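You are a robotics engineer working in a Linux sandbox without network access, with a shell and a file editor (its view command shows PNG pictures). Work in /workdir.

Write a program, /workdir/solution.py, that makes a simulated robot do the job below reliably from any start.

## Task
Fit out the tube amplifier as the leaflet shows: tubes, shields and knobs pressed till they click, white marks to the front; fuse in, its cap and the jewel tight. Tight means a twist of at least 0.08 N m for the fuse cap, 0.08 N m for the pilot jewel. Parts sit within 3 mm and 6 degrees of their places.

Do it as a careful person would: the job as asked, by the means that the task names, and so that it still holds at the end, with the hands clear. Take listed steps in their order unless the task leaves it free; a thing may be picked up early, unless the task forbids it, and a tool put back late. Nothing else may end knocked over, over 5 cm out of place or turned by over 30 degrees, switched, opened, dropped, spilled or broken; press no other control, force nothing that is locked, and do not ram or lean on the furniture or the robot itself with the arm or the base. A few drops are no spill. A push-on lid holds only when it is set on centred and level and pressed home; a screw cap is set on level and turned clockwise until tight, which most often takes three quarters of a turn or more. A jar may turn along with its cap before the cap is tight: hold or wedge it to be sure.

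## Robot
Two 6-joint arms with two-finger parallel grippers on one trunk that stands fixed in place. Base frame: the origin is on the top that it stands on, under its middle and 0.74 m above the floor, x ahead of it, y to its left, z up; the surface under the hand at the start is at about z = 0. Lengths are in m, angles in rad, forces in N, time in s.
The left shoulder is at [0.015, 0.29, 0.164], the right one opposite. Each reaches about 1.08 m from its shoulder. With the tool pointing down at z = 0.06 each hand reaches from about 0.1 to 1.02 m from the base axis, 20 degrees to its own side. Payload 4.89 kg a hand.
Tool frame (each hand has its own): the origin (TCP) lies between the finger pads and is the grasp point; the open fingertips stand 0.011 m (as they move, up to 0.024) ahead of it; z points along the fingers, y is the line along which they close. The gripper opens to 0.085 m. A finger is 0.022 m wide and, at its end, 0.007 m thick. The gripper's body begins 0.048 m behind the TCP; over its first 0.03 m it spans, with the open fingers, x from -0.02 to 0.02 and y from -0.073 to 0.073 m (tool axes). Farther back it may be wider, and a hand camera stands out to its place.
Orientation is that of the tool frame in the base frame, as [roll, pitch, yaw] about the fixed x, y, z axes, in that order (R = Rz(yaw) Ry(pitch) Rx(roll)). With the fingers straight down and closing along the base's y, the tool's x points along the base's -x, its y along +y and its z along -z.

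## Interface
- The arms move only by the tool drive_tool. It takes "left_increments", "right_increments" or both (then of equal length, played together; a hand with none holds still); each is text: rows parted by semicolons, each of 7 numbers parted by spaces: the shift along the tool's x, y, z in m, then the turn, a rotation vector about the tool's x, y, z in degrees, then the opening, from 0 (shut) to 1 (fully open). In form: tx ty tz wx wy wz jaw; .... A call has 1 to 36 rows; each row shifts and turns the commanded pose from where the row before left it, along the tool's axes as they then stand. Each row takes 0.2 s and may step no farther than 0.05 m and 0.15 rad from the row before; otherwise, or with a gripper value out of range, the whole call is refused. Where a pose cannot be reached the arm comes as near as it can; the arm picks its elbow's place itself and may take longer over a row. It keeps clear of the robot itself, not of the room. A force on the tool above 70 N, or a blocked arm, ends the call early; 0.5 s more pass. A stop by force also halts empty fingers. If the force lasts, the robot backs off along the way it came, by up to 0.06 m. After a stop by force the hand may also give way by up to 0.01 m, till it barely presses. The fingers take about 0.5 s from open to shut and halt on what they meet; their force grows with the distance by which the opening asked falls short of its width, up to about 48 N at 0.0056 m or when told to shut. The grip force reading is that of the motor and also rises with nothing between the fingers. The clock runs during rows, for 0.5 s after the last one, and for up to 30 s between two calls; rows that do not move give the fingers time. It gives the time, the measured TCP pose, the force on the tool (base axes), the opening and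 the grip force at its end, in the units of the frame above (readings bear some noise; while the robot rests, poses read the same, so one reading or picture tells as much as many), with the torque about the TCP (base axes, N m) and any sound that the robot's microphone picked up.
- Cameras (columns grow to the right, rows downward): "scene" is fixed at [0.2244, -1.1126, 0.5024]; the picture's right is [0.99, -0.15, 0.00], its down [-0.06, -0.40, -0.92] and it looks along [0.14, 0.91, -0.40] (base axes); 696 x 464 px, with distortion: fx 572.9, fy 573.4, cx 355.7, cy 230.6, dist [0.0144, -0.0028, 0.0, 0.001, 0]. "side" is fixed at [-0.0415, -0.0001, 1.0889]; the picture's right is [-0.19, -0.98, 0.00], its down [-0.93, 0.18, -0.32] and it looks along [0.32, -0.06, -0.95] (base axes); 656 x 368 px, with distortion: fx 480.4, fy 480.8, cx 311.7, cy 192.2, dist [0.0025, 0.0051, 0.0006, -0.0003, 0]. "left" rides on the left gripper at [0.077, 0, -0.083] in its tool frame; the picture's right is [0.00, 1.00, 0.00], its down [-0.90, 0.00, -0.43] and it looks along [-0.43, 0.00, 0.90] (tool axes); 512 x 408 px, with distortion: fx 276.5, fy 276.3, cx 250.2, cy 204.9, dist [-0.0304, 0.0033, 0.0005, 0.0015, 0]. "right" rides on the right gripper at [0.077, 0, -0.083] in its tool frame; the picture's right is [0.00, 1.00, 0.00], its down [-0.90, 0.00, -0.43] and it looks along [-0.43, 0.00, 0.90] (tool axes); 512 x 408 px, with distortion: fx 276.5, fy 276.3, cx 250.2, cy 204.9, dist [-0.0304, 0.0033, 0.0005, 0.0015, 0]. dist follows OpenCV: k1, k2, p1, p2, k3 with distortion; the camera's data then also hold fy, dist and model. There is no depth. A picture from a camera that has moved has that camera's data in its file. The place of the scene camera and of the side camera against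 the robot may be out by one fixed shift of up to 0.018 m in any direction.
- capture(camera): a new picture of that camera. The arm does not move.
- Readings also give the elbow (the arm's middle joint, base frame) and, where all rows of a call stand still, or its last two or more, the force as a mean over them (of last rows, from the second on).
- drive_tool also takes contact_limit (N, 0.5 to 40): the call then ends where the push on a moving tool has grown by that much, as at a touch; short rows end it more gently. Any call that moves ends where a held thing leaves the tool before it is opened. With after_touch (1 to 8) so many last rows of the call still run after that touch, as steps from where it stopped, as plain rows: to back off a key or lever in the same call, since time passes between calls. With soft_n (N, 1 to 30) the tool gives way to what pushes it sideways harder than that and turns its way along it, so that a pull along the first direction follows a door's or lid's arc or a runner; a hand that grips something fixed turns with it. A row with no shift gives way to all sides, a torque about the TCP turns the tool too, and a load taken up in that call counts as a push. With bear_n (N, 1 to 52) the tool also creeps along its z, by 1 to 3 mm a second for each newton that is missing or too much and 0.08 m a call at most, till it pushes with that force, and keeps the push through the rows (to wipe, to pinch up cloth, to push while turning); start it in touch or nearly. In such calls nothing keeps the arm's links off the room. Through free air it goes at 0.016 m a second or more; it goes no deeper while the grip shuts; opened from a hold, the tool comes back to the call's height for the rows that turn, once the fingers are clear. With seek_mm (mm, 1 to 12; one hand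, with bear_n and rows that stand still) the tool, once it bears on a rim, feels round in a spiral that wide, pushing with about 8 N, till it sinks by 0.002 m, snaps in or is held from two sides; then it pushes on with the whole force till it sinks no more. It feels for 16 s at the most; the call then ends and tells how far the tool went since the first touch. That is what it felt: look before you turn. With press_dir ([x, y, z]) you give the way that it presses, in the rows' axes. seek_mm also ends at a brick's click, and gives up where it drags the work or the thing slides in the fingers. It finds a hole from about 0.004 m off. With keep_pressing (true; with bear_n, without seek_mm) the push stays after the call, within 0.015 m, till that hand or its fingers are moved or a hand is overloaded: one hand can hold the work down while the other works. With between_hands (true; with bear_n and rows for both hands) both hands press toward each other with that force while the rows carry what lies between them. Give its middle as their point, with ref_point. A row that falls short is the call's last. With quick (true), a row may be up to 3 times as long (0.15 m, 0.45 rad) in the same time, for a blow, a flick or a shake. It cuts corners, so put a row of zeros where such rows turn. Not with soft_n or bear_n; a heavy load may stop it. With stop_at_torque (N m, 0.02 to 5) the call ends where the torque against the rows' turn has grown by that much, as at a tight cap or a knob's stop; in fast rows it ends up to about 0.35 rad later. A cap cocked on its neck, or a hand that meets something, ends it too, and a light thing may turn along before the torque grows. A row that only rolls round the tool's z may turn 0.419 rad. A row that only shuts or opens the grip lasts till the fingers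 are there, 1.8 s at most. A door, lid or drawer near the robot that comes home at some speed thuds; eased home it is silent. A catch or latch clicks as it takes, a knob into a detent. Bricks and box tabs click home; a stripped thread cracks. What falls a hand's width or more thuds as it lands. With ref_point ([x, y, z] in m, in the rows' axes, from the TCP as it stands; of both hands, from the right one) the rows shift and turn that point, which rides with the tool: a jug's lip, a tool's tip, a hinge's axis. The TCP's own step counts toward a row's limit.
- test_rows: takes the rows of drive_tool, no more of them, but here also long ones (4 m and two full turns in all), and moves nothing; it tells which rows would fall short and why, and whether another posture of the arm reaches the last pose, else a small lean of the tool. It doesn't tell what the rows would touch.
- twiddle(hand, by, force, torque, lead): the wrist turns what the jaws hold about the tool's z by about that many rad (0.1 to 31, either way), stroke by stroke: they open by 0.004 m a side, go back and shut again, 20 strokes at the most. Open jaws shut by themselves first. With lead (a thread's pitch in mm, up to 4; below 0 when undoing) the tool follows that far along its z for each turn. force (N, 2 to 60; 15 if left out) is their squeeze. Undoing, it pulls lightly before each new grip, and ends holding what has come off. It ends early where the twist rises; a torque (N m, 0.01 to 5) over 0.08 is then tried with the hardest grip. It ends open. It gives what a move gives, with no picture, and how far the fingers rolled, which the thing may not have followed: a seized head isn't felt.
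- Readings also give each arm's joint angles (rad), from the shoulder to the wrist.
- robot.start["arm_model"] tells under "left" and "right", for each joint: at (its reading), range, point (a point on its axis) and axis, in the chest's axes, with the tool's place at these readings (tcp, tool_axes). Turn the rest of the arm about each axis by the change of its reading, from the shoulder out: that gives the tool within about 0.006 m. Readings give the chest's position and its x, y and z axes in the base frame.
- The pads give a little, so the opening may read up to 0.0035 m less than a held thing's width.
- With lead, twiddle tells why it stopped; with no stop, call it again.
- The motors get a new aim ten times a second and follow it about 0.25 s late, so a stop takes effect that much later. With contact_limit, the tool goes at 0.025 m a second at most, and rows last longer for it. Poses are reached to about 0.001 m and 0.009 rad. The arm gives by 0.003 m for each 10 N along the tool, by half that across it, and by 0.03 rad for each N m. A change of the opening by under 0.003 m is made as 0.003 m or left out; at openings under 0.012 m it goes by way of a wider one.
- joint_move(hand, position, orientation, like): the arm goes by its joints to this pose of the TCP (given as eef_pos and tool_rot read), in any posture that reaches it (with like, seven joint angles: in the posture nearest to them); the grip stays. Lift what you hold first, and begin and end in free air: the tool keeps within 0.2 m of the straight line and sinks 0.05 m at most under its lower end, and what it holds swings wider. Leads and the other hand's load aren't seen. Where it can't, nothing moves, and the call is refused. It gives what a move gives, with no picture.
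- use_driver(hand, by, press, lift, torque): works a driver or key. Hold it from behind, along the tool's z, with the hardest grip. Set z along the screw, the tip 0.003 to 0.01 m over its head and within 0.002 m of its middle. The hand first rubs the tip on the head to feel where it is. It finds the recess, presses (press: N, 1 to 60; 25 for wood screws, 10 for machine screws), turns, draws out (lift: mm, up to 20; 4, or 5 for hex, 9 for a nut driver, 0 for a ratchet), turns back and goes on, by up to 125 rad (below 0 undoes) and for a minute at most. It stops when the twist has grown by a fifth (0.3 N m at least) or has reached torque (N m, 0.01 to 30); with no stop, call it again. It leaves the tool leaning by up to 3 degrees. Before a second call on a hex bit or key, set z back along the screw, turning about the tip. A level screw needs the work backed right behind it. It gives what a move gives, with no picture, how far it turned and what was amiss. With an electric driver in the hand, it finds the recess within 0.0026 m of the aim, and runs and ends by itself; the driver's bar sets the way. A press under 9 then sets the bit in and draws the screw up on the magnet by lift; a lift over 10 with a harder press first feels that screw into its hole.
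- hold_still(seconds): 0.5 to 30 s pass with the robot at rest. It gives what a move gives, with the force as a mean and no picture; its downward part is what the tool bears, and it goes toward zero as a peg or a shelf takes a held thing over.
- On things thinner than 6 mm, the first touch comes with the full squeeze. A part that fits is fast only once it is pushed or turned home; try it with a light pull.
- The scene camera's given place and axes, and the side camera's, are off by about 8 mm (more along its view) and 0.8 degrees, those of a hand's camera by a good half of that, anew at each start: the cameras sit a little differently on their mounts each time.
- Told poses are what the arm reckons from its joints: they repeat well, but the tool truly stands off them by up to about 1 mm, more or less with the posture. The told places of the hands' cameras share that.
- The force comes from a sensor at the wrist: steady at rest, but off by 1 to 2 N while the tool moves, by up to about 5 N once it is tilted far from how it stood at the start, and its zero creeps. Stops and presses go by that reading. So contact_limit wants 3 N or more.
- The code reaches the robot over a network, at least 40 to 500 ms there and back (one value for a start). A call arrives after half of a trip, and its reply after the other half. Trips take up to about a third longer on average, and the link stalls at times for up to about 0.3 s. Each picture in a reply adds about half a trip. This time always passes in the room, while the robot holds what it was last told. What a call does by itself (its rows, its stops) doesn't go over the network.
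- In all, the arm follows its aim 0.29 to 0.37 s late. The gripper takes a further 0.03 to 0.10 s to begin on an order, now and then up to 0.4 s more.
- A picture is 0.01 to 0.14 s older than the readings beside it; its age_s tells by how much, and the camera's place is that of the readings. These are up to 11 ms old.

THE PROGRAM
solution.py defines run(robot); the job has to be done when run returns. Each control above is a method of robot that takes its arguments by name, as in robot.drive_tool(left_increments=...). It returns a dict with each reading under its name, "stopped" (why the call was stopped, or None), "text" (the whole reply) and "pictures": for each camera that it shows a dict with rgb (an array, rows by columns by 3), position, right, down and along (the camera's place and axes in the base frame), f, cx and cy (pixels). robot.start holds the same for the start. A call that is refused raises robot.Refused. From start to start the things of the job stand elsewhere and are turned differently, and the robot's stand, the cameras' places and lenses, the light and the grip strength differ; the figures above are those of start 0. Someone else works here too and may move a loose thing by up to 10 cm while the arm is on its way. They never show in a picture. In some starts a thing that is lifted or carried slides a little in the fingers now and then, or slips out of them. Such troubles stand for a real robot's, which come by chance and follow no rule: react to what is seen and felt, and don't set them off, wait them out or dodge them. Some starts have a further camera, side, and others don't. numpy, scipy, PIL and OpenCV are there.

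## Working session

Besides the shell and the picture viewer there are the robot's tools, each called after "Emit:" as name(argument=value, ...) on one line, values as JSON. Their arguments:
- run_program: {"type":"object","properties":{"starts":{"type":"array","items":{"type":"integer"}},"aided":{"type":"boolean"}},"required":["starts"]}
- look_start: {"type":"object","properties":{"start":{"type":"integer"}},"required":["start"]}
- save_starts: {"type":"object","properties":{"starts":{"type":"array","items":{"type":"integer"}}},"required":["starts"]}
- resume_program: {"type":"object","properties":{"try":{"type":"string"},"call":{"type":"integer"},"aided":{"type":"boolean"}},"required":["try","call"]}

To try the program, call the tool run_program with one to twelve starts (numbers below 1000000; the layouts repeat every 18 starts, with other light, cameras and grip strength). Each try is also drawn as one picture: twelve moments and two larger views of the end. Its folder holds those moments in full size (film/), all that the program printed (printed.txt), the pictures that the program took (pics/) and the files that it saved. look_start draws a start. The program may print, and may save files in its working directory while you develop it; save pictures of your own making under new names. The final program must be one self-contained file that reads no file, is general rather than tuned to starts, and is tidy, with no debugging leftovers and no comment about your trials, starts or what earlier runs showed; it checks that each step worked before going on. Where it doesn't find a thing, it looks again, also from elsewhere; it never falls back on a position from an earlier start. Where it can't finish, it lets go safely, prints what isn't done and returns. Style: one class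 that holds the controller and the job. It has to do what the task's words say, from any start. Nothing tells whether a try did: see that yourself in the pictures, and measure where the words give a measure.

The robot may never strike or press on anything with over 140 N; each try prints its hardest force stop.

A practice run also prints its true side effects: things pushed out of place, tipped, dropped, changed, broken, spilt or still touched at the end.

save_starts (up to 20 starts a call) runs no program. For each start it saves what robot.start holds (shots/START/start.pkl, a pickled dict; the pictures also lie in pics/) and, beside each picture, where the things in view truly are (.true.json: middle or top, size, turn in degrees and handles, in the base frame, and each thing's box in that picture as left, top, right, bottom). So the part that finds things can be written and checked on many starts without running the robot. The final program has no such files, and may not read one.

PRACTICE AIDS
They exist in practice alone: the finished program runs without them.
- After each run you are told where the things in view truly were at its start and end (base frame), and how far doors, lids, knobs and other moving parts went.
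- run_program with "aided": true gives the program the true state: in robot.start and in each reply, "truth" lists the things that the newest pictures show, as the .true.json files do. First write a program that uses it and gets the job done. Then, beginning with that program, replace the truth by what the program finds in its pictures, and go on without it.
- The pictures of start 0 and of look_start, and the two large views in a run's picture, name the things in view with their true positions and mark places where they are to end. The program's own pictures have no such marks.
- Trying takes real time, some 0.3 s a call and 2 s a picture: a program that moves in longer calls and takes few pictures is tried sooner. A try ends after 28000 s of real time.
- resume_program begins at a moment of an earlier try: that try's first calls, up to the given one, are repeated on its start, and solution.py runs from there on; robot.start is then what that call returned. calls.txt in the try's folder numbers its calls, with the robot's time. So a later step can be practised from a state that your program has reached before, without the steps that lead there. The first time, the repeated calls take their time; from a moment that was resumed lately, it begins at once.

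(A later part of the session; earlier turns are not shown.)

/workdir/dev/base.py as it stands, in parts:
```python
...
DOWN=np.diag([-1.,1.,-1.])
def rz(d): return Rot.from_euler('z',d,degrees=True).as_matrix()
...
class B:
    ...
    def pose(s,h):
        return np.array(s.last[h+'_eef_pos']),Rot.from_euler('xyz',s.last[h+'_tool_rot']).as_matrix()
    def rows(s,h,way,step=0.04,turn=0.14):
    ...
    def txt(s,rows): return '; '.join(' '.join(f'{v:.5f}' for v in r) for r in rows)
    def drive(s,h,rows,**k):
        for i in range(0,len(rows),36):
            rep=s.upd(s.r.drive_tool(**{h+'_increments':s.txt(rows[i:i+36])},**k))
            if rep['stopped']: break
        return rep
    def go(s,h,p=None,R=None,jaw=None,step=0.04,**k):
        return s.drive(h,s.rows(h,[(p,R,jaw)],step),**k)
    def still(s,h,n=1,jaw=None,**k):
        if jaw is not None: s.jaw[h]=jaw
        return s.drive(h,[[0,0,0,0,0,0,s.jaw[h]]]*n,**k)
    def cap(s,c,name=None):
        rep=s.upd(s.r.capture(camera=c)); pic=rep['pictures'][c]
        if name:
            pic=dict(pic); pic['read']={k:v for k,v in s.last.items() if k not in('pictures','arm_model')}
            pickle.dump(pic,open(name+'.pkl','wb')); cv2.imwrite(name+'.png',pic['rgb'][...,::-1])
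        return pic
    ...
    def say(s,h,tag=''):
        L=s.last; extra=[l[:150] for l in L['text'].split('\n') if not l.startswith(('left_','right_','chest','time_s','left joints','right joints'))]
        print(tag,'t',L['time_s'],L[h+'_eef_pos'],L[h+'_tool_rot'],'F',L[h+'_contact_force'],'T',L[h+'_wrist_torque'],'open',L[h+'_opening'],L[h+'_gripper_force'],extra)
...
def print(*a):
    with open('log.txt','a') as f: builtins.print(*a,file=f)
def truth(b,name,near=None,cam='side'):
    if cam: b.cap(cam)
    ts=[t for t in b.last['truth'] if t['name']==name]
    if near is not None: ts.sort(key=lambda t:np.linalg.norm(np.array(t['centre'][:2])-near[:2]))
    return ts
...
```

```bash
cd /workdir && cat $(ls -d runs/* | tail -1)/log.txt | cut -c1-500
```

```text
[{'name': 'tube shield', 'centre': [0.309, 0.057, 0.102], 'size': [0.03, 0.03, 0.055], 'yaw': 180.0, 'tilt': 0, 'foot_top_z': [0.074, 0.129]}]
touch t 163.6 [0.308, 0.0556, 0.153] [-3.14, 0.0, -3.136] F [0.1, -0.1, 0.5] T [0.0, 0.01, 0.0] open 0.0 39.8 ["stopped in row 5 (right hand): the force on the tool changed by as much as was asked; the commanded pose now lies on the row's line, as far along as t"]
bear10 t 166.0 [0.308, 0.0557, 0.1528] [3.142, 0.002, 3.14] F [-1.4, -1.7, 9.9] T [-0.06, 0.04, 0.01] open 0.0 39.9 []
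bear20 t 168.5 [0.308, 0.0557, 0.1526] [3.142, 0.002, 3.14] F [-3.1, -3.6, 19.5] T [-0.14, 0.08, 0.0] open 0.0 39.5 []
bear30 t 170.9 [0.308, 0.0557, 0.1525] [3.142, 0.002, 3.14] F [-5.2, -6.3, 31.6] T [-0.18, 0.12, 0.0] open 0.0 40.1 []
bear40 t 173.4 [0.3081, 0.056, 0.1522] [3.14, 0.004, 3.14] F [-6.3, -8.0, 39.1] T [-0.19, 0.17, 0.01] open 0.0 39.8 []
bear50 t 175.9 [0.3082, 0.0561, 0.1521] [3.14, 0.004, 3.14] F [-8.3, -10.4, 51.0] T [-0.24, 0.24, -0.02] open 0.0 39.5 []
[{'name': 'tube shield', 'centre': [0.309, 0.057, 0.102], 'size': [0.03, 0.03, 0.055], 'yaw': 180.0, 'tilt': 0, 'foot_top_z': [0.074, 0.129]}]
grip t 184.3 [0.3592, -0.2246, 0.0683] [3.136, 0.0, -3.135] F [0.3, -0.2, 2.5] T [0.05, 0.01, -0.01] open 0.0295 49.8 []
touch t 192.3 [0.3086, 0.0006, 0.1318] [3.136, -0.002, 3.14] F [0.6, 0.4, 0.9] T [-0.04, 0.05, 0.0] open 0.0295 49.5 ["stopped in row 9 (right hand): the force on the tool changed by as much as was asked; the commanded pose now lies on the row's line, as far along as t"]
bear10 t 194.8 [0.3091, 0.0005, 0.1315] [3.135, -0.002, 3.14] F [-0.8, 0.9, 10.0] T [-0.06, 0.02, 0.0] open 0.0295 49.4 []
bear20 t 197.2 [0.3093, 0.0014, 0.1314] [-3.14, 0.0, 3.14] F [-2.9, -2.2, 20.0] T [-0.11, 0.18, 0.0] open 0.0295 49.8 []
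bear28 t 199.7 [0.309, 0.0009, 0.1302] [3.142, 0.002, 3.14] F [-5.0, -2.1, 27.1] T [-0.14, 0.1, 0.02] open 0.0295 49.5 ['heard: snap']
lift t 201.4 [0.3073, -0.0003, 0.2188] [-3.14, 0.0, -3.138] F [-0.2, -0.5, -0.3] T [0.1, -0.05, -0.01] open 0.0295 49.8 ['heard: pop']
 open t 208.3 [0.3599, -0.2254, 0.0684] [3.142, -0.004, 3.14] F [0.1, 0.3, 0.3] T [-0.06, 0.0, -0.01] open 0.0385 0.1 []
[{'name': 'tube shield', 'centre': [0.359, -0.226, 0.04], 'size': [0.03, 0.03, 0.055], 'yaw': -91.0, 'tilt': 0, 'foot_top_z': [0.012, 0.067]}]
grip t 216.2 [0.3105, -0.2999, 0.0411] [3.14, 0.0, 2.267] F [-0.1, 0.1, 0.3] T [-0.01, -0.02, -0.02] open 0.0209 49.8 []
touch t 224.8 [0.2503, 0.0315, 0.1083] [-3.141, 0.0, 3.14] F [-0.3, -0.1, -0.2] T [0.0, -0.05, -0.02] open 0.0209 50.2 ["stopped in row 6 (right hand): the force on the tool changed by as much as was asked; the commanded pose now lies on the row's line, as far along as t"]
seek t 232.5 [0.2506, 0.032, 0.0983] [-3.136, -0.007, -3.142] F [0.5, 0.2, 1.1] T [0.02, -0.11, 0.01] open 0.0209 49.6 ['the right tool went since the first touch: [0.0007, 0.0, -0.0011]', 'heard: snap', 'stopped in row 2 (right hand): it sank and bears again, or is held from two sides; the commanded pose is now the measured one']
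['chest axes: [[1.0, 0.0, 0.0], [0.0, 1.0, 0.0], [0.0, 0.0, 1.0]]', 'heard: snap', 'stopped in row 2 (right hand): it sank and bears again, or is held from two sides; the commanded pose is now the measured one']
 open t 233.8 [0.2506, 0.032, 0.0982] [-3.136, -0.007, -3.142] F [0.0, 0.3, -0.1] T [-0.04, -0.03, -0.01] open 0.0295 0.0 []
[{'name': 'amplifier knob', 'centre': [0.251, 0.031, 0.079], 'size': [0.028, 0.028, 0.019], 'yaw': -90.0, 'tilt': 0, 'foot_top_z': [0.069, 0.088]}]
grip t 242.4 [0.2496, -0.2996, 0.0549] [-3.14, 0.0, -1.921] F [-0.7, 0.1, 2.8] T [-0.04, -0.02, 0.0] open 0.0 40.0 []
touch t 250.3 [0.2502, -0.0292, 0.104] [3.14, 0.002, 3.138] F [-0.3, -0.1, 0.9] T [-0.02, -0.02, 0.0] open 0.0 33.0 ["stopped in row 7 (right hand): the force on the tool changed by as much as was asked; the commanded pose now lies on the row's line, as far along as t"]
seek t 267.7 [0.2489, -0.0313, 0.1037] [3.138, 0.002, 3.136] F [1.4, -0.1, 7.6] T [0.09, -0.07, -0.04] open 0.0 32.1 ['the right tool went since the first touch: [-0.0016, -0.0021, 0.0]']
['the right tool went since the first touch: [-0.0016, -0.0021, 0.0]', 'chest position: [-0.0001, 0.0001, 0.164]', 'chest axes: [[1.0, 0.0, 0.0001], [0.0, 1.0, 0.0], [-0.0001, 0.0, 1.0]]']
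 open t 269.6 [0.2489, -0.0312, 0.1036] [3.138, 0.002, 3.136] F [0.0, 0.0, 0.1] T [0.01, -0.01, -0.01] open 0.0288 0.0 []
[{'name': 'amplifier knob', 'centre': [0.251, 0.031, 0.079], 'size': [0.028, 0.028, 0.019], 'yaw': -90.0, 'tilt': 0, 'foot_top_z': [0.069, 0.088]}]
grip t 277.0 [0.2244, -0.225, 0.0408] [3.14, 0.003, -2.529] F [0.2, -0.1, 0.6] T [0.02, 0.05, 0.0] open 0.0209 50.0 []
touch t 284.5 [0.2518, -0.0933, 0.1088] [3.141, 0.001, -3.14] F [0.1, -0.1, 0.7] T [0.04, -0.05, 0.0] open 0.0209 49.8 ["stopped in row 6 (right hand): the force on the tool changed by as much as was asked; the commanded pose now lies on the row's line, as far along as t"]
seek t 289.1 [0.2499, -0.092, 0.0991] [3.141, 0.0, -3.138] F [-0.3, 0.0, 0.2] T [0.0, -0.06, 0.0] open 0.0209 50.2 ['the right tool went since the first touch: [-0.0018, 0.0013, -0.0095]', 'stopped in row 2 (right hand): it sank and bears again, or is held from two sides; the commanded pose is now the measured one']
['chest position: [-0.0001, 0.0001, 0.164]', 'chest axes: [[1.0, 0.0001, 0.0], [-0.0001, 1.0, 0.0], [0.0, 0.0, 1.0]]', 'stopped in row 2 (right hand): it sank and bears again, or is held from two sides; the commanded pose is now the measured one']
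 open t 290.4 [0.25, -0.092, 0.099] [3.141, 0.0, -3.138] F [0.0, 0.0, -0.3] T [0.01, -0.02, -0.02] open 0.0295 0.1 []
[{'name': 'amplifier knob', 'centre': [0.251, -0.092, 0.08], 'size': [0.028, 0.028, 0.019], 'yaw': -90.0, 'tilt': 0, 'foot_top_z': [0.07, 0.089]}]
```

```bash
cd /workdir && cat > dev/e4.py <<'E'
def run(robot):
    b=B(robot); h='right'; b.jaw[h]=0
    o=np.array([0.26,0.305,0]); A=o+[0.05,-0.305,0]
    p,R=b.pose(h); b.go(h,p+[0,0,0.012],DOWN,step=0.004); b.say(h,'pull')
    for dx,dy,yaw in((0,0,0),(0,0,30),(0,0,-30),(0.001,0,0),(-0.001,0,0),(0,0.001,0),(0,-0.001,0),(0,-0.002,0),(-0.002,0,0)):
        s=np.array([0.3078+dx,0.056+dy,0.14]); R=rz(yaw)@DOWN
        b.go(h,s,R); b.go(h,s-[0,0,0.02],R,step=0.002,contact_limit=4); b.say(h,f'touch {dx} {dy} {yaw}')
        b.still(h,8,bear_n=27); b.say(h,f' bear')
        t=truth(b,'tube shield',p,h)[0]; print('   ',t['centre'],t['yaw'],t['tilt'],t['foot_top_z'])
        q,R=b.pose(h); b.go(h,q+[0,0,0.012],R,step=0.004); b.say(h,' pull')
    b.go(h,[0.308,0.056,0.25],DOWN); b.go(h,[0.40,-0.30,0.25],DOWN)
    def test(h,way):
        p,R=b.pose(h); rows=[]
        for q,Q in way:
            rows.append([*(R.T@(q-p)),*np.degrees(Rot.from_matrix(R.T@Q).as_rotvec()),0.5]); p,R=q,Q
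        return robot.test_rows(**{h+'_increments':b.txt(rows)})['text']
    for x,y in((0.188,-0.4),(0.188,-0.35),(0.188,-0.3),(0.238,-0.4),(0.225,-0.275),(0.249,-0.3),(0.249,-0.4),(0.3,-0.4)):
        for yaw in(-150,-90,-20,0,70,150):
            R=rz(yaw)@DOWN; t=test('right',[(np.array([x,y,0.2]),R),(np.array([x,y,0.04]),R)]); print('R',x,y,yaw,t[28:150])
    b.go(h,[0.50,-0.45,0.38],DOWN); b.say(h); print(b.last['right_joint angles']); b.go('left',[0.35,0.0,0.25],DOWN)
    for x,y in((0.188,-0.4),(0.188,-0.35),(0.188,-0.3),(0.238,-0.4),(0.249,-0.4),(0.3,-0.4)):
        for yaw in(-150,-90,-20,0,70,150):
            R=rz(yaw)@DOWN; t=test('left',[(np.array([x+0.03,y+0.1,0.15]),R),(np.array([x,y,0.12]),R),(np.array([x,y,0.04]),R)]); print('L',x,y,yaw,t[27:150])
E
cat dev/base.py dev/e4.py > solution.py
```

```text
(no output)
```

Emit:
resume_program(try="005_start7", call=103, aided=true)

```text
start 7: the program ran to its end; ended at 262 s after 134 calls; force stops 0; side effects: amp shield is still touched; picture: runs/008_start7/film.png
truly, at the start (base frame, m): rectifier tube middle [0.26, 0.305, 0.052], turned -40.0 degrees; power tube middle [0.39, 0.305, 0.06], turned -150.0 degrees; power tube middle [0.325, 0.305, 0.06], turned -65.0 degrees; preamp tube middle [0.39, 0.235, 0.04], turned -90.0 degrees; tube shield middle [0.425, -0.225, 0.04], turned -90.0 degrees; preamp tube middle [0.325, 0.235, 0.04], turned -90.0 degrees; tube shield middle [0.359, -0.225, 0.04], turned -90.0 degrees; preamp tube middle [0.26, 0.235, 0.04], turned -90.0 degrees; tube shield middle [0.293, -0.225, 0.04], turned -90.0 degrees; fuse cap middle [0.367, -0.3, 0.025], turned -90.0 degrees; pilot jewel middle [0.329, -0.348, 0.023], turned -111.0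 degrees; amplifier knob middle [0.225, -0.225, 0.022], turned -55.0 degrees; amplifier knob middle [0.31, -0.3, 0.022], turned -140.0 degrees; amplifier knob middle [0.249, -0.3, 0.022], turned -20.0 degrees; amplifier knob middle [0.188, -0.3, 0.022], turned -110.0 degrees; amplifier leaflet middle [0.592, -0.424, 0.133], turned -89.0 degrees
truly, at the end (base frame, m): rectifier tube middle [0.367, 0.057, 0.105], turned -91.0 degrees; power tube middle [0.39, 0.305, 0.06], turned -150.0 degrees; power tube middle [0.367, 0.001, 0.113], turned -90.0 degrees; preamp tube middle [0.39, 0.235, 0.04], turned -90.0 degrees; tube shield middle [0.425, -0.225, 0.04], turned -90.0 degrees; preamp tube middle [0.325, 0.235, 0.04], turned -90.0 degrees; tube shield middle [0.359, -0.225, 0.04], turned -90.0 degrees; preamp tube middle [0.309, 0.057, 0.096], turned -90.0 degrees; tube shield middle [0.5, -0.45, 0.354], turned -180.0 degrees; fuse cap middle [0.367, -0.3, 0.025], turned -90.0 degrees; pilot jewel middle [0.329, -0.348, 0.023], turned -111.0 degrees; amplifier knob middle [0.225, -0.225, 0.022], turned -55.0 degrees; amplifier knob middle [0.31, -0.3, 0.022], turned -140.0 degrees; amplifier knob middle [0.249, -0.3, 0.022], turned -20.0 degrees; amplifier knob middle [0.188, -0.3, 0.022], turned -110.0 degrees; tube amplifier chassis middle [0.311, 0.001, 0.07], turned -90.0 degrees
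```

```bash
cd /workdir && cat $(ls -d runs/* | tail -1)/log.txt | sed 's/"stopped in row.*//; s/; no clear.*//; s/the arm would //; s/row . (//; s/ T \[[^]]*\]//' | grep -v -E '^[RL] [-0-9. ]*$' | cut -c1-160
```

```text
pull t 157.6 [0.3081, 0.0574, 0.1308] [-3.133, -0.008, 3.138] F [-0.5, 0.2, -0.1] open 0.0299 49.7 []
touch 0 0 0 t 161.1 [0.308, 0.0563, 0.1294] [3.141, 0.003, -3.136] F [-0.4, -0.1, 0.5] open 0.0299 49.6 [
 bear t 163.5 [0.308, 0.0564, 0.1293] [3.14, 0.003, 3.14] F [-2.6, -6.6, 27.1] open 0.0299 49.6 []
    [0.309, 0.056, 0.102] -180.0 0 [0.074, 0.129]
 pull t 165.6 [0.3074, 0.056, 0.1301] [3.14, -0.002, -3.141] F [-0.2, 0.3, -0.1] open 0.0299 49.9 []
touch 0 0 30 t 169.8 [0.3075, 0.0563, 0.1296] [3.139, 0.0, -2.62] F [-0.4, 0.0, 0.6] open 0.0299 49.9 [
 bear t 172.2 [0.3075, 0.0564, 0.1295] [3.14, 0.004, -2.62] F [-5.0, -6.0, 28.0] open 0.0299 49.6 []
    [0.308, 0.056, 0.102] -150.0 0 [0.074, 0.129]
 pull t 174.3 [0.3077, 0.0567, 0.1302] [3.14, 0.0, -2.619] F [-0.5, -0.4, -0.2] open 0.0299 49.9 []
touch 0 0 -30 t 179.2 [0.3078, 0.0562, 0.1292] [3.14, 0.0, 2.618] F [-0.4, -0.3, 1.0] open 0.0299 49.7 [
 bear t 181.7 [0.3078, 0.0563, 0.1291] [3.14, 0.002, 2.618] F [-5.0, -6.2, 27.3] open 0.0299 50.1 []
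    [0.308, 0.056, 0.102] 150.0 0 [0.074, 0.129]
 pull t 183.8 [0.3078, 0.0561, 0.1303] [3.14, 0.0, 2.618] F [0.0, 0.0, 0.5] open 0.0299 50.1 []
touch 0.001 0 0 t 187.9 [0.3085, 0.056, 0.1292] [-3.138, 0.0, -3.136] F [-0.5, -0.2, 0.1] open 0.0299 49.9 [
 bear t 190.4 [0.3085, 0.0559, 0.129] [-3.14, 0.002, -3.136] F [-4.9, -6.6, 27.1] open 0.0299 50.1 []
    [0.309, 0.055, 0.102] -180.0 0 [0.074, 0.129]
 pull t 192.4 [0.3085, 0.0562, 0.1299] [-3.138, 0.0, -3.136] F [0.0, -0.1, 0.1] open 0.0299 50.4 []
touch -0.001 0 0 t 195.9 [0.3067, 0.0561, 0.129] [3.136, 0.003, 3.138] F [-0.2, -0.1, 0.9] open 0.0299 49.6 [
 bear t 198.4 [0.3069, 0.0566, 0.1289] [-3.14, 0.003, 3.138] F [-5.2, -6.4, 27.5] open 0.0299 49.8 []
    [0.308, 0.056, 0.102] 180.0 0 [0.074, 0.129]
 pull t 200.4 [0.3071, 0.0566, 0.1299] [-3.138, 0.002, 3.138] F [0.3, 0.3, 0.0] open 0.0299 49.9 []
touch 0 0.001 0 t 203.9 [0.3081, 0.057, 0.1291] [-3.14, -0.007, -3.136] F [-0.6, -0.2, 0.6] open 0.0299 49.3 [
 bear t 206.4 [0.3079, 0.057, 0.1287] [-3.141, -0.001, 3.141] F [-4.8, -5.5, 27.2] open 0.0299 49.6 []
    [0.308, 0.057, 0.102] -180.0 0 [0.074, 0.129]
 pull t 208.5 [0.3081, 0.0572, 0.1294] [-3.141, -0.003, -3.14] F [-0.1, -0.2, 0.2] open 0.0299 49.7 []
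touch 0 -0.001 0 t 210.8 [0.3077, 0.0544, 0.1402] [-3.141, -0.003, -3.14] F [0.1, 0.0, 0.4] open 0.0299 49.9 [
 bear t 213.3 [0.3078, 0.0542, 0.1399] [3.138, -0.002, -3.14] F [-4.6, -7.0, 25.9] open 0.0299 49.6 []
    [0.308, 0.054, 0.113] -180.0 1 [0.085, 0.141]
 pull t 215.3 [0.3078, 0.0543, 0.1407] [-3.142, -0.004, -3.14] F [-0.3, 0.5, -0.7] open 0.0299 50.1 []
touch 0 -0.002 0 t 217.7 [0.3078, 0.0543, 0.1401] [-3.14, 0.005, -3.14] F [0.0, 0.2, 0.3] open 0.0299 50.0 [
 bear t 220.1 [0.308, 0.0541, 0.1399] [3.138, 0.005, 3.136] F [-5.4, -7.2, 26.7] open 0.0299 49.3 []
    [0.309, 0.054, 0.113] -180.0 1 [0.085, 0.141]
 pull t 222.2 [0.3079, 0.0541, 0.1407] [-3.141, 0.004, 3.137] F [-0.2, 1.4, -0.7] open 0.0299 50.2 []
touch -0.002 0 0 t 224.6 [0.3063, 0.0561, 0.1402] [-3.141, -0.005, -3.138] F [0.0, -0.1, 0.3] open 0.0299 50.1 [
 bear t 227.0 [0.3054, 0.0563, 0.1398] [3.14, 0.002, -3.138] F [-6.2, -6.6, 27.3] open 0.0299 49.9 []
    [0.306, 0.056, 0.113] -179.0 1 [0.085, 0.141]
 pull t 229.1 [0.3055, 0.0563, 0.1403] [3.141, 0.0, -3.138] F [0.4, 0.1, -0.4] open 0.0299 49.9 []
R 0.188 -0.4 -150  row 1, 2 (row 1: meet the robot's body; short by 0.047 m and 0.524 rad
R 0.188 -0.4 -90  row 1, 2 (row 1: meet the robot's body; short by 0.045 m and 0.297 rad
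R 0.188 -0.4 -20  row 1, 2 (row 1: meet the robot's body; short by 0.045 m and 0.07 rad
R 0.188 -0.4 0  row 1, 2 (row 1: meet the robot's body; short by 0.045 m and 0.0 rad
R 0.188 -0.4 70  row 1, 2 (row 1: meet the robot's body; short by 0.047 m and 0.244 rad
R 0.188 -0.4 150  row 1, 2 (row 1: meet the robot's body; short by 0.044 m and 0.471 rad
R 0.188 -0.35 -150  row 1, 2 (row 1: meet the robot's body; short by 0.031 m and 0.367 rad
R 0.188 -0.35 -90  row 1, 2 (row 1: meet the robot's body; short by 0.03 m and 0.209 rad
R 0.188 -0.35 -20  row 1, 2 (row 1: meet the robot's body; short by 0.024 m and 0.035 rad
R 0.188 -0.35 0  row 1, 2 (row 1: meet the robot's body; short by 0.027 m and 0.0 rad
R 0.188 -0.35 70  row 1, 2 (row 1: meet the robot's body; short by 0.031 m and 0.175 rad
R 0.188 -0.35 150  row 1, 2 (row 1: meet the robot's body; short by 0.024 m and 0.279 rad
R 0.188 -0.3 -150  row 2: meet the robot's body; short by 0.136 m and 0.0 rad
R 0.188 -0.3 -90  row 2: meet the robot's body; short by 0.16 m and 0.0 rad
R 0.188 -0.3 -20  row 2: meet the robot's body; short by 0.121 m and 0.0 rad
R 0.188 -0.3 0  row 2: meet the robot's body; short by 0.121 m and 0.0 rad
R 0.188 -0.3 70  row 2: meet the robot's body; short by 0.158 m and 0.0 rad
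R 0.188 -0.3 150  row 2: meet the robot's body; short by 0.105 m and 0.0 rad
R 0.238 -0.4 -150  row 1, 2 (row 1: meet the robot's body; short by 0.008 m and 0.105 rad
R 0.238 -0.4 -90  row 1, 2 (row 1: meet the robot's body; short by 0.008 m and 0.07 rad
R 0.238 -0.4 -20  row 1, 2 (row 1: meet the robot's body; short by 0.009 m and 0.017 rad
R 0.238 -0.4 0  row 1, 2 (row 1: meet the robot's body; short by 0.009 m and 0.0 rad
R 0.238 -0.4 70  row 1, 2 (row 1: meet the robot's body; short by 0.008 m and 0.052 rad
R 0.238 -0.4 150  row 1, 2 (row 1: joint 6 at its end (1 is at the shoulder); short by 0.014 m and 0.175 rad
R 0.225 -0.275 -150  row 2: meet the robot's body; short by 0.019 m and 0.0 rad
R 0.225 -0.275 -90  row 2: meet the robot's body; short by 0.019 m and 0.0 rad
R 0.225 -0.275 -20  row 2: meet the robot's body; short by 0.043 m and 0.0 rad
R 0.225 -0.275 0  row 2: meet the robot's body; short by 0.06 m and 0.0 rad
R 0.225 -0.275 70  row 2: meet the robot's body; short by 0.019 m and 0.0 rad
R 0.225 -0.275 150  row 2: meet the robot's body; short by 0.019 m and 0.0 rad
R 0.249 -0.3 -150  row 2: meet the robot's body; short by 0.015 m and 0.0 rad
R 0.249 -0.3 -90  row 2: meet the robot's body; short by 0.015 m and 0.0 rad
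R 0.249 -0.3 -20  row 2: meet the robot's body; short by 0.044 m and 0.0 rad
R 0.249 -0.3 0  row 2: meet the robot's body; short by 0.049 m and 0.0 rad
R 0.249 -0.3 70  row 2: meet the robot's body; short by 0.015 m and 0.0 rad
R 0.249 -0.3 150  row 2: meet the robot's body; short by 0.015 m and 0.0 rad
R 0.249 -0.4 -150  row 2: meet the robot's body; short by 0.155 m and 0.0 rad
R 0.249 -0.4 -90  row 2: meet the robot's body; short by 0.155 m and 0.0 rad
R 0.249 -0.4 -20  row 2: meet the robot's body; short by 0.155 m and 0.0 rad
R 0.249 -0.4 0  row 2: meet the robot's body; short by 0.151 m and 0.0 rad
R 0.249 -0.4 70  row 2: meet the robot's body; short by 0.152 m and 0.0 rad
R 0.249 -0.4 150  row 1, 2 (row 1: joint 6 at its end (1 is at the shoulder); short by 0.012 m and 0.14 rad
R 0.3 -0.4 150  row 1, 2 (row 1: joint 6 at its end (1 is at the shoulder); short by 0.003 m and 0.052 rad; another posture of the arm re
 t 248.0 [0.4998, -0.4501, 0.3807] [-3.138, -0.002, 3.136] F [-0.1, 0.9, -0.7] open 0.0299 49.7 []
[-0.375, -0.164, 0.0, 1.635, 1.47, 1.574, -0.37]
L 0.188 -0.4 -150  row 1, 2, 3 (row 1: meet the other arm; short by 0.026 m and 0.192 rad
L 0.188 -0.4 -90  row 1, 2, 3 (row 1: meet the other arm; short by 0.06 m and 0.279 rad
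L 0.188 -0.4 -20  row 1, 2, 3 (row 1: meet the other arm; short by 0.063 m and 0.07 rad
L 0.188 -0.4 0  row 1, 2, 3 (row 1: meet the other arm; short by 0.078 m and 0.0 rad
L 0.188 -0.4 70  row 1, 2, 3 (row 1: meet the other arm; short by 0.043 m and 0.157 rad
L 0.188 -0.4 150  row 1, 2, 3 (row 1: joint 6 at its end (1 is at the shoulder); short by 0.084 m and 0.628 rad
L 0.188 -0.35 -150  row 1, 2, 3 (row 1: meet the other arm; short by 0.019 m and 0.157 rad
L 0.188 -0.35 -90  row 1, 2, 3 (row 1: meet the other arm; short by 0.035 m and 0.175 rad
L 0.188 -0.35 -20  row 1, 2, 3 (row 1: meet the other arm; short by 0.023 m and 0.035 rad
L 0.188 -0.35 0  row 1, 2, 3 (row 1: meet the other arm; short by 0.044 m and 0.0 rad
L 0.188 -0.35 70  row 1, 2, 3 (row 1: meet the other arm; short by 0.014 m and 0.052 rad
L 0.188 -0.35 150  row 1, 2, 3 (row 1: joint 6 at its end (1 is at the shoulder); short by 0.071 m and 0.611 rad
L 0.188 -0.3 -150  row 2, 3 (row 2: meet the other arm; short by 0.097 m and 0.0 rad
L 0.188 -0.3 -90  row 2, 3 (row 2: meet the other arm; short by 0.103 m and 0.0 rad
L 0.188 -0.3 -20  row 2, 3 (row 2: meet the other arm; short by 0.101 m and 0.0 rad
L 0.188 -0.3 0  row 1, 2, 3 (row 1: meet the other arm; short by 0.004 m and 0.0 rad
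L 0.188 -0.3 70  row 1, 2, 3 (row 1: meet the other arm; short by 0.011 m and 0.052 rad
L 0.188 -0.3 150  row 1, 2, 3 (row 1: joint 6 at its end (1 is at the shoulder); short by 0.059 m and 0.593 rad
L 0.238 -0.4 -150  row 3: meet the other arm; short by 0.014 m and 0.0 rad
L 0.238 -0.4 -90  row 3: meet the other arm; short by 0.014 m and 0.0 rad
L 0.238 -0.4 -20  row 2, 3 (row 2: meet the other arm; short by 0.112 m and 0.0 rad
L 0.238 -0.4 0  row 1, 2, 3 (row 1: meet the other arm; short by 0.006 m and 0.0 rad
L 0.238 -0.4 70  row 3: meet the other arm; short by 0.014 m and 0.0 rad
L 0.238 -0.4 150  row 1, 2, 3 (row 1: joint 6 at its end (1 is at the shoulder); short by 0.074 m and 0.593 rad
L 0.249 -0.4 -20  row 3: meet the other arm; short by 0.041 m and 0.0 rad
L 0.249 -0.4 150  row 1, 2, 3 (row 1: joint 6 at its end (1 is at the shoulder); short by 0.072 m and 0.593 rad
L 0.3 -0.4 150  row 1, 2, 3 (row 1: joint 6 at its end (1 is at the shoulder); short by 0.065 m and 0.541 rad; another posture of the arm 
```

```bash
cd /workdir
cat > dev/e4.py <<'E'
def run(robot):
    b=B(robot); h='right'; b.jaw[h]=0
    o=np.array([0.26,0.305,0]); A=o+[0.05,-0.305,0]
    p,R=b.pose(h); b.go(h,p+[0,0,0.025],DOWN,step=0.004); b.say(h,'pull')
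    for y,yaw in((0.056,90),(0.056,-90),(0,0),(0,90),(0,45),(-0.056,0),(-0.056,90)):
        s=np.array([0.3085,y+0.0005,0.15]); R=rz(yaw)@DOWN
        if abs(b.pose(h)[0][1]-y)>0.01: b.go(h,b.pose(h)[0]*[1,1,0]+[0,0,0.22],None); b.go(h,s+[0,0,0.07],None)
        b.go(h,None,DOWN); b.go(h,None,R); b.go(h,s,R); b.go(h,s-[0,0,0.03],R,step=0.002,contact_limit=4); b.say(h,f'touch {y} {yaw}')
        b.still(h,8,bear_n=29); b.say(h,f' bear')
        t=truth(b,'tube shield',s,h)[0]; print('   ',t['centre'],t['yaw'],t['tilt'],t['foot_top_z'])
        q,R=b.pose(h); b.go(h,q+[0,0,0.032],R,step=0.004); b.say(h,' pull')
E
cat dev/base.py dev/e4.py > solution.py
```

```text
(no output)
```

Emit:
resume_program(try="005_start7", call=103, aided=true)

```text
start 7: the program ran to its end; ended at 264 s after 54 calls; force stops 0; side effects: amp shield is still touched; picture: runs/009_start7/film.png
truly, at the start (base frame, m): rectifier tube middle [0.26, 0.305, 0.052], turned -40.0 degrees; power tube middle [0.39, 0.305, 0.06], turned -150.0 degrees; power tube middle [0.325, 0.305, 0.06], turned -65.0 degrees; preamp tube middle [0.39, 0.235, 0.04], turned -90.0 degrees; tube shield middle [0.425, -0.225, 0.04], turned -90.0 degrees; preamp tube middle [0.325, 0.235, 0.04], turned -90.0 degrees; tube shield middle [0.359, -0.225, 0.04], turned -90.0 degrees; preamp tube middle [0.26, 0.235, 0.04], turned -90.0 degrees; tube shield middle [0.293, -0.225, 0.04], turned -90.0 degrees; fuse cap middle [0.367, -0.3, 0.025], turned -90.0 degrees; pilot jewel middle [0.329, -0.348, 0.023], turned -111.0 degrees; amplifier knob middle [0.225, -0.225, 0.022], turned -55.0 degrees; amplifier knob middle [0.31, -0.3, 0.022], turned -140.0 degrees; amplifier knob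 middle [0.249, -0.3, 0.022], turned -20.0 degrees; amplifier knob middle [0.188, -0.3, 0.022], turned -110.0 degrees; amplifier leaflet middle [0.592, -0.424, 0.133], turned -89.0 degrees
truly, at the end (base frame, m): rectifier tube middle [0.367, 0.056, 0.105], turned -91.0 degrees; power tube middle [0.39, 0.305, 0.06], turned -150.0 degrees; power tube middle [0.367, 0.0, 0.113], turned -90.0 degrees; preamp tube middle [0.39, 0.235, 0.04], turned -90.0 degrees; tube shield middle [0.425, -0.225, 0.04], turned -90.0 degrees; preamp tube middle [0.325, 0.235, 0.04], turned -90.0 degrees; tube shield middle [0.359, -0.225, 0.04], turned -90.0 degrees; preamp tube middle [0.309, 0.056, 0.096], turned -90.0 degrees; tube shield middle [0.308, -0.056, 0.123], turned -89.0 degrees; fuse cap middle [0.367, -0.3, 0.025], turned -90.0 degrees; pilot jewel middle [0.329, -0.348, 0.023], turned -111.0 degrees; amplifier knob middle [0.225, -0.225, 0.022], turned -55.0 degrees; amplifier knob middle [0.31, -0.3, 0.022], turned -140.0 degrees; amplifier knob middle [0.249, -0.3, 0.022], turned -20.0 degrees; amplifier knob middle [0.188, -0.3, 0.022], turned -110.0 degrees; tube amplifier chassis middle [0.311, 0.0, 0.07], turned -90.0 degrees
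```

```bash
cd /workdir && cat $(ls -d runs/* | tail -1)/log.txt | sed 's/"stopped in row.*//; s/ T \[[^]]*\]//' | cut -c1-160
```

```text
pull t 158.2 [0.3078, 0.0572, 0.1446] [-3.142, -0.008, 3.136] F [0.6, 0.1, -0.5] open 0.0299 49.7 []
touch 0.056 90 t 166.9 [0.309, 0.0568, 0.1295] [-3.142, -0.005, -1.569] F [-0.4, -0.2, 0.5] open 0.0299 49.4 [
 bear t 169.4 [0.309, 0.0565, 0.1292] [-3.14, -0.002, -1.567] F [-4.8, -6.1, 26.7] open 0.0299 49.8 []
    [0.309, 0.057, 0.102] -90.0 0 [0.074, 0.129]
 pull t 172.2 [0.3086, 0.0565, 0.1502] [-3.141, -0.004, -1.567] F [-0.1, 0.1, -0.2] open 0.0299 50.4 []
touch 0.056 -90 t 183.3 [0.3083, 0.0568, 0.1292] [-3.14, 0.0, 1.573] F [-0.4, -0.2, 0.2] open 0.0299 49.3 [
 bear t 185.7 [0.3082, 0.0568, 0.1289] [3.136, -0.003, 1.568] F [-4.9, -6.2, 29.5] open 0.0299 49.8 []
    [0.308, 0.056, 0.102] 90.0 0 [0.074, 0.129]
 pull t 188.6 [0.308, 0.0567, 0.1493] [3.136, -0.001, 1.568] F [-0.5, -0.2, -0.3] open 0.0299 49.2 []
touch 0 0 t 200.0 [0.3086, 0.0006, 0.1306] [3.138, 0.004, -3.136] F [-0.6, 0.1, 1.2] open 0.0299 49.3 [
 bear t 202.4 [0.308, 0.0006, 0.1289] [3.14, 0.002, 3.14] F [-8.1, -4.8, 28.6] open 0.0299 50.1 ['heard: snap']
    [0.309, 0.0, 0.102] -180.0 0 [0.074, 0.129]
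 pull t 205.3 [0.3085, 0.0004, 0.1495] [3.14, 0.002, 3.138] F [-0.3, 0.0, -0.4] open 0.0299 49.7 ['heard: pop']
touch 0 90 t 214.1 [0.3089, 0.0003, 0.1304] [3.141, 0.004, -1.574] F [-0.9, 0.0, 1.3] open 0.0299 49.8 [
 bear t 216.6 [0.3083, 0.0005, 0.1286] [3.141, 0.004, -1.574] F [-5.4, -5.5, 28.6] open 0.0299 49.8 ['heard: snap']
    [0.309, 0.001, 0.102] -90.0 1 [0.074, 0.129]
 pull t 219.4 [0.3094, 0.0001, 0.1494] [3.135, -0.002, -1.574] F [-0.3, 0.1, -0.6] open 0.0299 49.6 ['heard: pop']
touch 0 45 t 229.2 [0.3085, 0.0008, 0.1302] [-3.14, 0.0, -2.355] F [-0.8, -0.7, 0.8] open 0.0299 49.7 [
 bear t 231.7 [0.3085, 0.0008, 0.1282] [-3.138, 0.0, -2.355] F [-6.0, -8.5, 28.4] open 0.0299 49.9 ['heard: snap']
    [0.309, 0.001, 0.102] -134.0 1 [0.074, 0.129]
 pull t 234.5 [0.3086, 0.0019, 0.1497] [-3.14, 0.002, -2.355] F [0.2, -0.1, -0.8] open 0.0299 49.6 ['heard: pop']
touch -0.056 0 t 244.8 [0.3085, -0.0553, 0.1297] [-3.141, 0.0, -3.141] F [0.3, 0.1, 1.2] open 0.0299 49.8 [
 bear t 247.2 [0.3086, -0.0551, 0.1281] [3.14, 0.002, -3.141] F [-5.4, -1.7, 28.4] open 0.0299 50.3 ['heard: snap']
    [0.309, -0.056, 0.102] -180.0 1 [0.074, 0.129]
 pull t 250.1 [0.3083, -0.0555, 0.1497] [-3.141, 0.0, -3.141] F [-0.5, -0.2, -0.8] open 0.0299 49.9 ['heard: pop']
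touch -0.056 90 t 258.8 [0.3089, -0.0554, 0.1293] [-3.141, 0.002, -1.566] F [-0.2, 0.1, 0.6] open 0.0299 49.7 [
 bear t 261.2 [0.3086, -0.0554, 0.1278] [-3.141, 0.002, -1.566] F [-6.3, -4.8, 29.4] open 0.0299 49.5 ['heard: snap']
    [0.309, -0.056, 0.102] -89.0 0 [0.074, 0.129]
 pull t 264.0 [0.3082, -0.0562, 0.1495] [-3.141, 0.002, -1.566] F [-0.6, -0.4, -0.6] open 0.0299 49.3 ['heard: pop']
```

```bash
cd /workdir && cat > dev/e5.py <<'E'
def run(robot):
    b=B(robot); T0=robot.start['truth']
    o=np.array([t for t in T0 if t['name']=='rectifier tube'][0]['centre'])*[1,1,0]
    A=o+[0.05,-0.305,0]
    for h,sg in(('left',1),('right',-1)):
        p,R=b.pose(h); b.drive(h,b.rows(h,[([p[0],p[1],0.38],DOWN,1),([0.40,sg*0.55,0.38],DOWN,1)]))
    def do(h,name,c,zg,w,yaw,s,zh):
        R=rz(yaw)@DOWN; p,_=b.pose(h); Z=0.27
        b.drive(h,b.rows(h,[([p[0],p[1],Z],None,None),([c[0],c[1],Z],R,(w+0.02)/0.085),([c[0],c[1],zg+0.04],R,None)]))
        b.cap(h,f'pre{b.n}')
        b.go(h,[c[0],c[1],zg],R,step=0.01); b.still(h,1,0); b.say(h,name+' grip')
        b.go(h,[c[0],c[1],zg+0.03],R,step=0.01)
        b.drive(h,b.rows(h,[([c[0],c[1],Z],R,None),([s[0],s[1],Z],DOWN,None),([s[0],s[1],zh+0.01],DOWN,None)])); b.cap(h,f'hover{b.n}')
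        b.go(h,[s[0],s[1],zh-0.07],DOWN,step=0.003,contact_limit=4); b.say(h,' touch')
        b.still(h,2,bear_n=28,seek_mm=4); b.say(h,' seek')
        if 'snap' not in b.last['text']: b.still(h,8,bear_n=28); b.say(h,' bear')
        b.still(h,1,(w+0.008)/0.085); p,_=b.pose(h); b.still(h,4); b.say(h,' open')
        b.go(h,[s[0],s[1],0.22],DOWN); b.say(h,' up'); t=truth(b,name,s,h)[0]; print('   ',t['centre'],t['yaw'],t['tilt'],t['foot_top_z']); b.n+=1
    h='left'
    do(h,'rectifier tube',o,0.08,0.03,50,A+[0.056,0.056,0],0.15)
    do(h,'power tube',o+[0.065,0,0],0.095,0.03,25,A+[0.056,0,0],0.165)
    do(h,'power tube',o+[0.13,0,0],0.095,0.03,-60,A+[0.056,-0.056,0],0.165)
    for k in range(3): do(h,'preamp tube',o+[0.065*k,-0.07,0],0.062,0.021,0,A+[-0.002,0.056-0.056*k,0],0.14)
    b.go(h,[0.40,0.55,0.38],DOWN); h='right'
    for k in range(3): do(h,'tube shield',o+[0.033+0.066*k,-0.53,0],0.068,0.03,0,A+[-0.002,0.056-0.056*k,0],0.185)
E
sed -i "s/extra=\[l\[:150\] for/extra=[l[:70] for/" dev/base.py; cat dev/base.py dev/e5.py > solution.py
```

```text
(no output)
```

Emit:
run_program(starts=[7], aided=true)

```text
start 7: the program ran to its end; ended at 308 s after 124 calls; force stops 0; side effects: none; picture: runs/010_start7/film.png
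truly, at the start (base frame, m): rectifier tube middle [0.26, 0.305, 0.052], turned -40.0 degrees; power tube middle [0.39, 0.305, 0.06], turned -150.0 degrees; power tube middle [0.325, 0.305, 0.06], turned -65.0 degrees; preamp tube middle [0.39, 0.235, 0.04], turned -90.0 degrees; tube shield middle [0.425, -0.225, 0.04], turned -90.0 degrees; preamp tube middle [0.325, 0.235, 0.04], turned -90.0 degrees; tube shield middle [0.359, -0.225, 0.04], turned -90.0 degrees; preamp tube middle [0.26, 0.235, 0.04], turned -90.0 degrees; tube shield middle [0.293, -0.225, 0.04], turned -90.0 degrees; fuse cap middle [0.367, -0.3, 0.025], turned -90.0 degrees; pilot jewel middle [0.329, -0.348, 0.023], turned -111.0 degrees; amplifier knob middle [0.225, -0.225, 0.022], turned -55.0 degrees; amplifier knob middle [0.31, -0.3, 0.022], turned -140.0 degrees; amplifier knob middle [0.249, -0.3, 0.022], turned -20.0 degrees; amplifier knob middle [0.188, -0.3, 0.022], turned -110.0 degrees; amplifier leaflet middle [0.592, -0.424, 0.133], turned -89.0 degrees
truly, at the end (base frame, m): rectifier tube middle [0.366, 0.056, 0.105], turned -91.0 degrees; power tube middle [0.366, -0.056, 0.113], turned -90.0 degrees; power tube middle [0.366, 0.0, 0.113], turned -90.0 degrees; preamp tube middle [0.308, -0.056, 0.096], turned -90.0 degrees; tube shield middle [0.308, -0.055, 0.102], turned -91.0 degrees; preamp tube middle [0.308, 0.0, 0.096], turned -90.0 degrees; tube shield middle [0.304, -0.256, 0.04], turned -90.0 degrees; preamp tube middle [0.308, 0.056, 0.096], turned -90.0 degrees; tube shield middle [0.308, 0.057, 0.102], turned -90.0 degrees; fuse cap middle [0.367, -0.3, 0.025], turned -90.0 degrees; pilot jewel middle [0.329, -0.348, 0.023], turned -111.0 degrees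; amplifier knob middle [0.225, -0.225, 0.022], turned -55.0 degrees; amplifier knob middle [0.31, -0.3, 0.022], turned -140.0 degrees; amplifier knob middle [0.249, -0.3, 0.022], turned -20.0 degrees; amplifier knob middle [0.188, -0.3, 0.022], turned -110.0 degrees; tube amplifier chassis middle [0.31, 0.0, 0.07], turned -90.0 degrees
```

```bash
cd /workdir && cat $(ls -d runs/* | tail -1)/log.txt | sed 's/ T \[[^]]*\]//; s/\] \[[^]]*\] F/] F/; s/stopped in row//; s/([a-z]* hand): //; s/the [a-z]* tool went since the//; s/the force on the.*//' | cut -c1-200
```

```text
rectifier tube grip t 14.4 [0.2606, 0.3047, 0.0808] F [-0.3, 0.3, 0.4] open 0.0288 49.7 []
 touch t 23.0 [0.366, 0.0561, 0.1351] F [0.2, 0.0, 1.2] open 0.0288 49.3 [' 11 
 seek t 31.9 [0.3669, 0.0557, 0.1335] F [0.4, -0.6, 0.8] open 0.0288 49.2 [' first touch: [0.0009, -0.0001, -0.0012]', 'heard: snap', ' 2 it sank and bears again, or is held from']
 open t 34.8 [0.367, 0.0557, 0.1335] F [0.0, -0.1, 0.1] open 0.0385 0.0 []
 up t 36.3 [0.3657, 0.0561, 0.2202] F [-0.1, -0.2, -0.4] open 0.0385 0.0 []
    [0.366, 0.056, 0.105] -91.0 0 [0.067, 0.143]
power tube grip t 44.0 [0.3244, 0.3046, 0.0948] F [0.0, -0.3, -0.1] open 0.0299 49.5 []
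 touch t 52.3 [0.3662, -0.0002, 0.1605] F [0.4, 0.0, -0.5] open 0.0299 50.0 [' 8 
 seek t 63.1 [0.3646, -0.0008, 0.1471] F [0.1, 3.5, -0.5] open 0.0299 49.6 [' first touch: [-0.0015, -0.0008, -0.002]', 'heard: snap', ' 2 it sank and bears again, or is held from']
 open t 66.5 [0.3646, -0.0008, 0.147] F [0.2, -0.3, -0.2] open 0.0385 0.0 []
 up t 67.9 [0.3668, -0.002, 0.2209] F [0.1, -0.1, -0.2] open 0.0385 0.1 []
    [0.366, 0.0, 0.113] -90.0 0 [0.067, 0.159]
power tube grip t 75.4 [0.3894, 0.3051, 0.0949] F [-0.2, 0.1, 0.4] open 0.0299 50.3 []
 touch t 84.0 [0.3652, -0.0567, 0.1597] F [0.2, 0.3, -0.5] open 0.0299 50.0 [' 8 
 seek t 102.1 [0.3637, -0.0549, 0.149] F [3.4, -5.5, 8.7] open 0.0299 49.7 [' first touch: [-0.0016, 0.0016, 0.0]']
 bear t 104.5 [0.3657, -0.056, 0.1478] F [6.2, -7.6, 27.8] open 0.0299 50.0 ['heard: snap']
 open t 108.3 [0.3656, -0.0561, 0.1478] F [-0.1, -0.5, -0.2] open 0.0385 0.1 []
 up t 109.6 [0.363, -0.053, 0.2071] F [0.1, -0.1, -0.5] open 0.0385 0.1 []
    [0.366, -0.056, 0.113] -90.0 0 [0.067, 0.159]
preamp tube grip t 117.2 [0.2599, 0.2348, 0.0624] F [-0.1, 0.0, 1.0] open 0.0209 50.0 []
 touch t 125.6 [0.3079, 0.0554, 0.1201] F [0.1, -0.5, 0.9] open 0.0209 49.4 [' 12 
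 seek t 132.4 [0.3076, 0.056, 0.1191] F [1.7, -2.0, 0.3] open 0.0209 50.0 [' first touch: [-0.0006, 0.0007, -0.0011]', 'heard: snap', ' 2 it sank and bears again, or is held from']
 open t 135.3 [0.3075, 0.056, 0.1191] F [0.0, -0.6, -0.2] open 0.0292 0.1 []
 up t 136.8 [0.3071, 0.0563, 0.2201] F [0.1, -0.6, -0.5] open 0.0292 0.0 []
    [0.308, 0.056, 0.096] -90.0 0 [0.068, 0.124]
preamp tube grip t 143.9 [0.3251, 0.2346, 0.062] F [-0.4, -0.5, 0.6] open 0.0209 49.8 []
 touch t 152.8 [0.3082, 0.0003, 0.1199] F [0.0, -0.2, 1.4] open 0.0209 49.9 [' 12 
 seek t 161.0 [0.3085, -0.0012, 0.1187] F [-1.7, 1.5, 1.0] open 0.0209 50.0 [' first touch: [0.0003, -0.0011, -0.0011]', 'heard: snap', ' 2 it sank and bears again, or is held from']
 open t 164.1 [0.3086, -0.0011, 0.1184] F [0.1, 0.0, -0.2] open 0.0292 0.1 []
 up t 165.5 [0.3077, 0.0003, 0.2204] F [0.2, -0.6, -0.4] open 0.0292 0.0 []
    [0.308, 0.0, 0.096] -90.0 0 [0.068, 0.124]
preamp tube grip t 172.9 [0.39, 0.2341, 0.0624] F [-0.1, -0.2, 0.6] open 0.0209 49.8 []
 touch t 181.6 [0.3087, -0.0562, 0.1284] F [0.4, -0.1, -0.7] open 0.0209 49.8 [' 10 
 seek t 188.7 [0.3065, -0.0564, 0.1187] F [1.3, 1.3, -1.1] open 0.0209 49.4 [' first touch: [-0.0022, 0.0001, -0.0011]', 'heard: snap', ' 2 it sank and bears again, or is held from']
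 open t 191.6 [0.3063, -0.0574, 0.1198] F [-0.2, -0.1, -0.6] open 0.0292 0.0 []
 up t 193.1 [0.308, -0.0558, 0.22] F [-0.3, -0.2, -0.5] open 0.0292 0.0 []
    [0.308, -0.056, 0.096] -90.0 0 [0.068, 0.124]
tube shield grip t 205.9 [0.2937, -0.2253, 0.0681] F [0.0, -0.1, 0.1] open 0.0295 49.7 []
 touch t 217.1 [0.3083, 0.0562, 0.1301] F [-0.2, -0.2, 0.8] open 0.0295 49.4 [' 24 
 seek t 224.3 [0.3094, 0.0571, 0.1294] F [-0.6, -0.1, 1.6] open 0.0295 50.1 [' first touch: [0.0011, 0.001, -0.0004]', ' 2 it sank and bears again, or is held fro']
 bear t 226.8 [0.3095, 0.0571, 0.1292] F [-5.3, -5.8, 27.0] open 0.0299 49.3 []
 open t 230.2 [0.3095, 0.0571, 0.1291] F [-0.4, 0.1, -0.4] open 0.0385 0.2 []
 up t 231.7 [0.3081, 0.0556, 0.2096] F [0.0, 0.3, -0.3] open 0.0385 0.1 []
    [0.308, 0.057, 0.102] -90.0 0 [0.074, 0.129]
tube shield grip t 239.4 [0.3589, -0.2252, 0.0686] F [0.2, -0.2, -0.2] open 0.0 40.7 []
 touch t 249.0 [0.3094, 0.0008, 0.1482] F [0.0, -0.1, 1.2] open 0.0 40.4 [' 18 
 seek t 266.5 [0.3102, 0.0048, 0.1482] F [-1.9, -1.4, 8.3] open 0.0 40.7 [' first touch: [0.0007, 0.0039, -0.0001]']
 bear t 268.9 [0.3103, 0.005, 0.1481] F [-5.6, -5.4, 28.4] open 0.0 40.3 []
 open t 272.7 [0.3104, 0.005, 0.1483] F [-0.1, -0.1, -0.3] open 0.0382 0.1 []
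 up t 273.9 [0.3072, -0.0013, 0.2095] F [-0.3, 0.0, -0.5] open 0.0382 0.1 []
    [0.308, 0.057, 0.102] -90.0 0 [0.074, 0.129]
tube shield grip t 281.9 [0.4251, -0.2247, 0.0678] F [0.1, 0.1, 0.2] open 0.0295 49.8 []
 touch t 292.9 [0.3079, -0.056, 0.1299] F [0.1, -0.1, 0.3] open 0.0295 49.6 [' 24 
 seek t 299.8 [0.3075, -0.0543, 0.1296] F [-0.1, 0.4, 0.5] open 0.0299 49.7 [' first touch: [-0.0006, 0.0016, -0.0002]', ' 2 it sank and bears again, or is held fro']
 bear t 302.3 [0.3075, -0.0542, 0.1294] F [-6.5, -5.7, 29.1] open 0.0299 49.7 []
 open t 305.7 [0.3076, -0.0541, 0.1294] F [0.3, 0.0, -0.2] open 0.0385 0.1 []
 up t 307.2 [0.3077, -0.0561, 0.2098] F [0.3, 0.3, -0.4] open 0.0385 0.2 []
    [0.308, -0.055, 0.102] -91.0 0 [0.074, 0.129]
```

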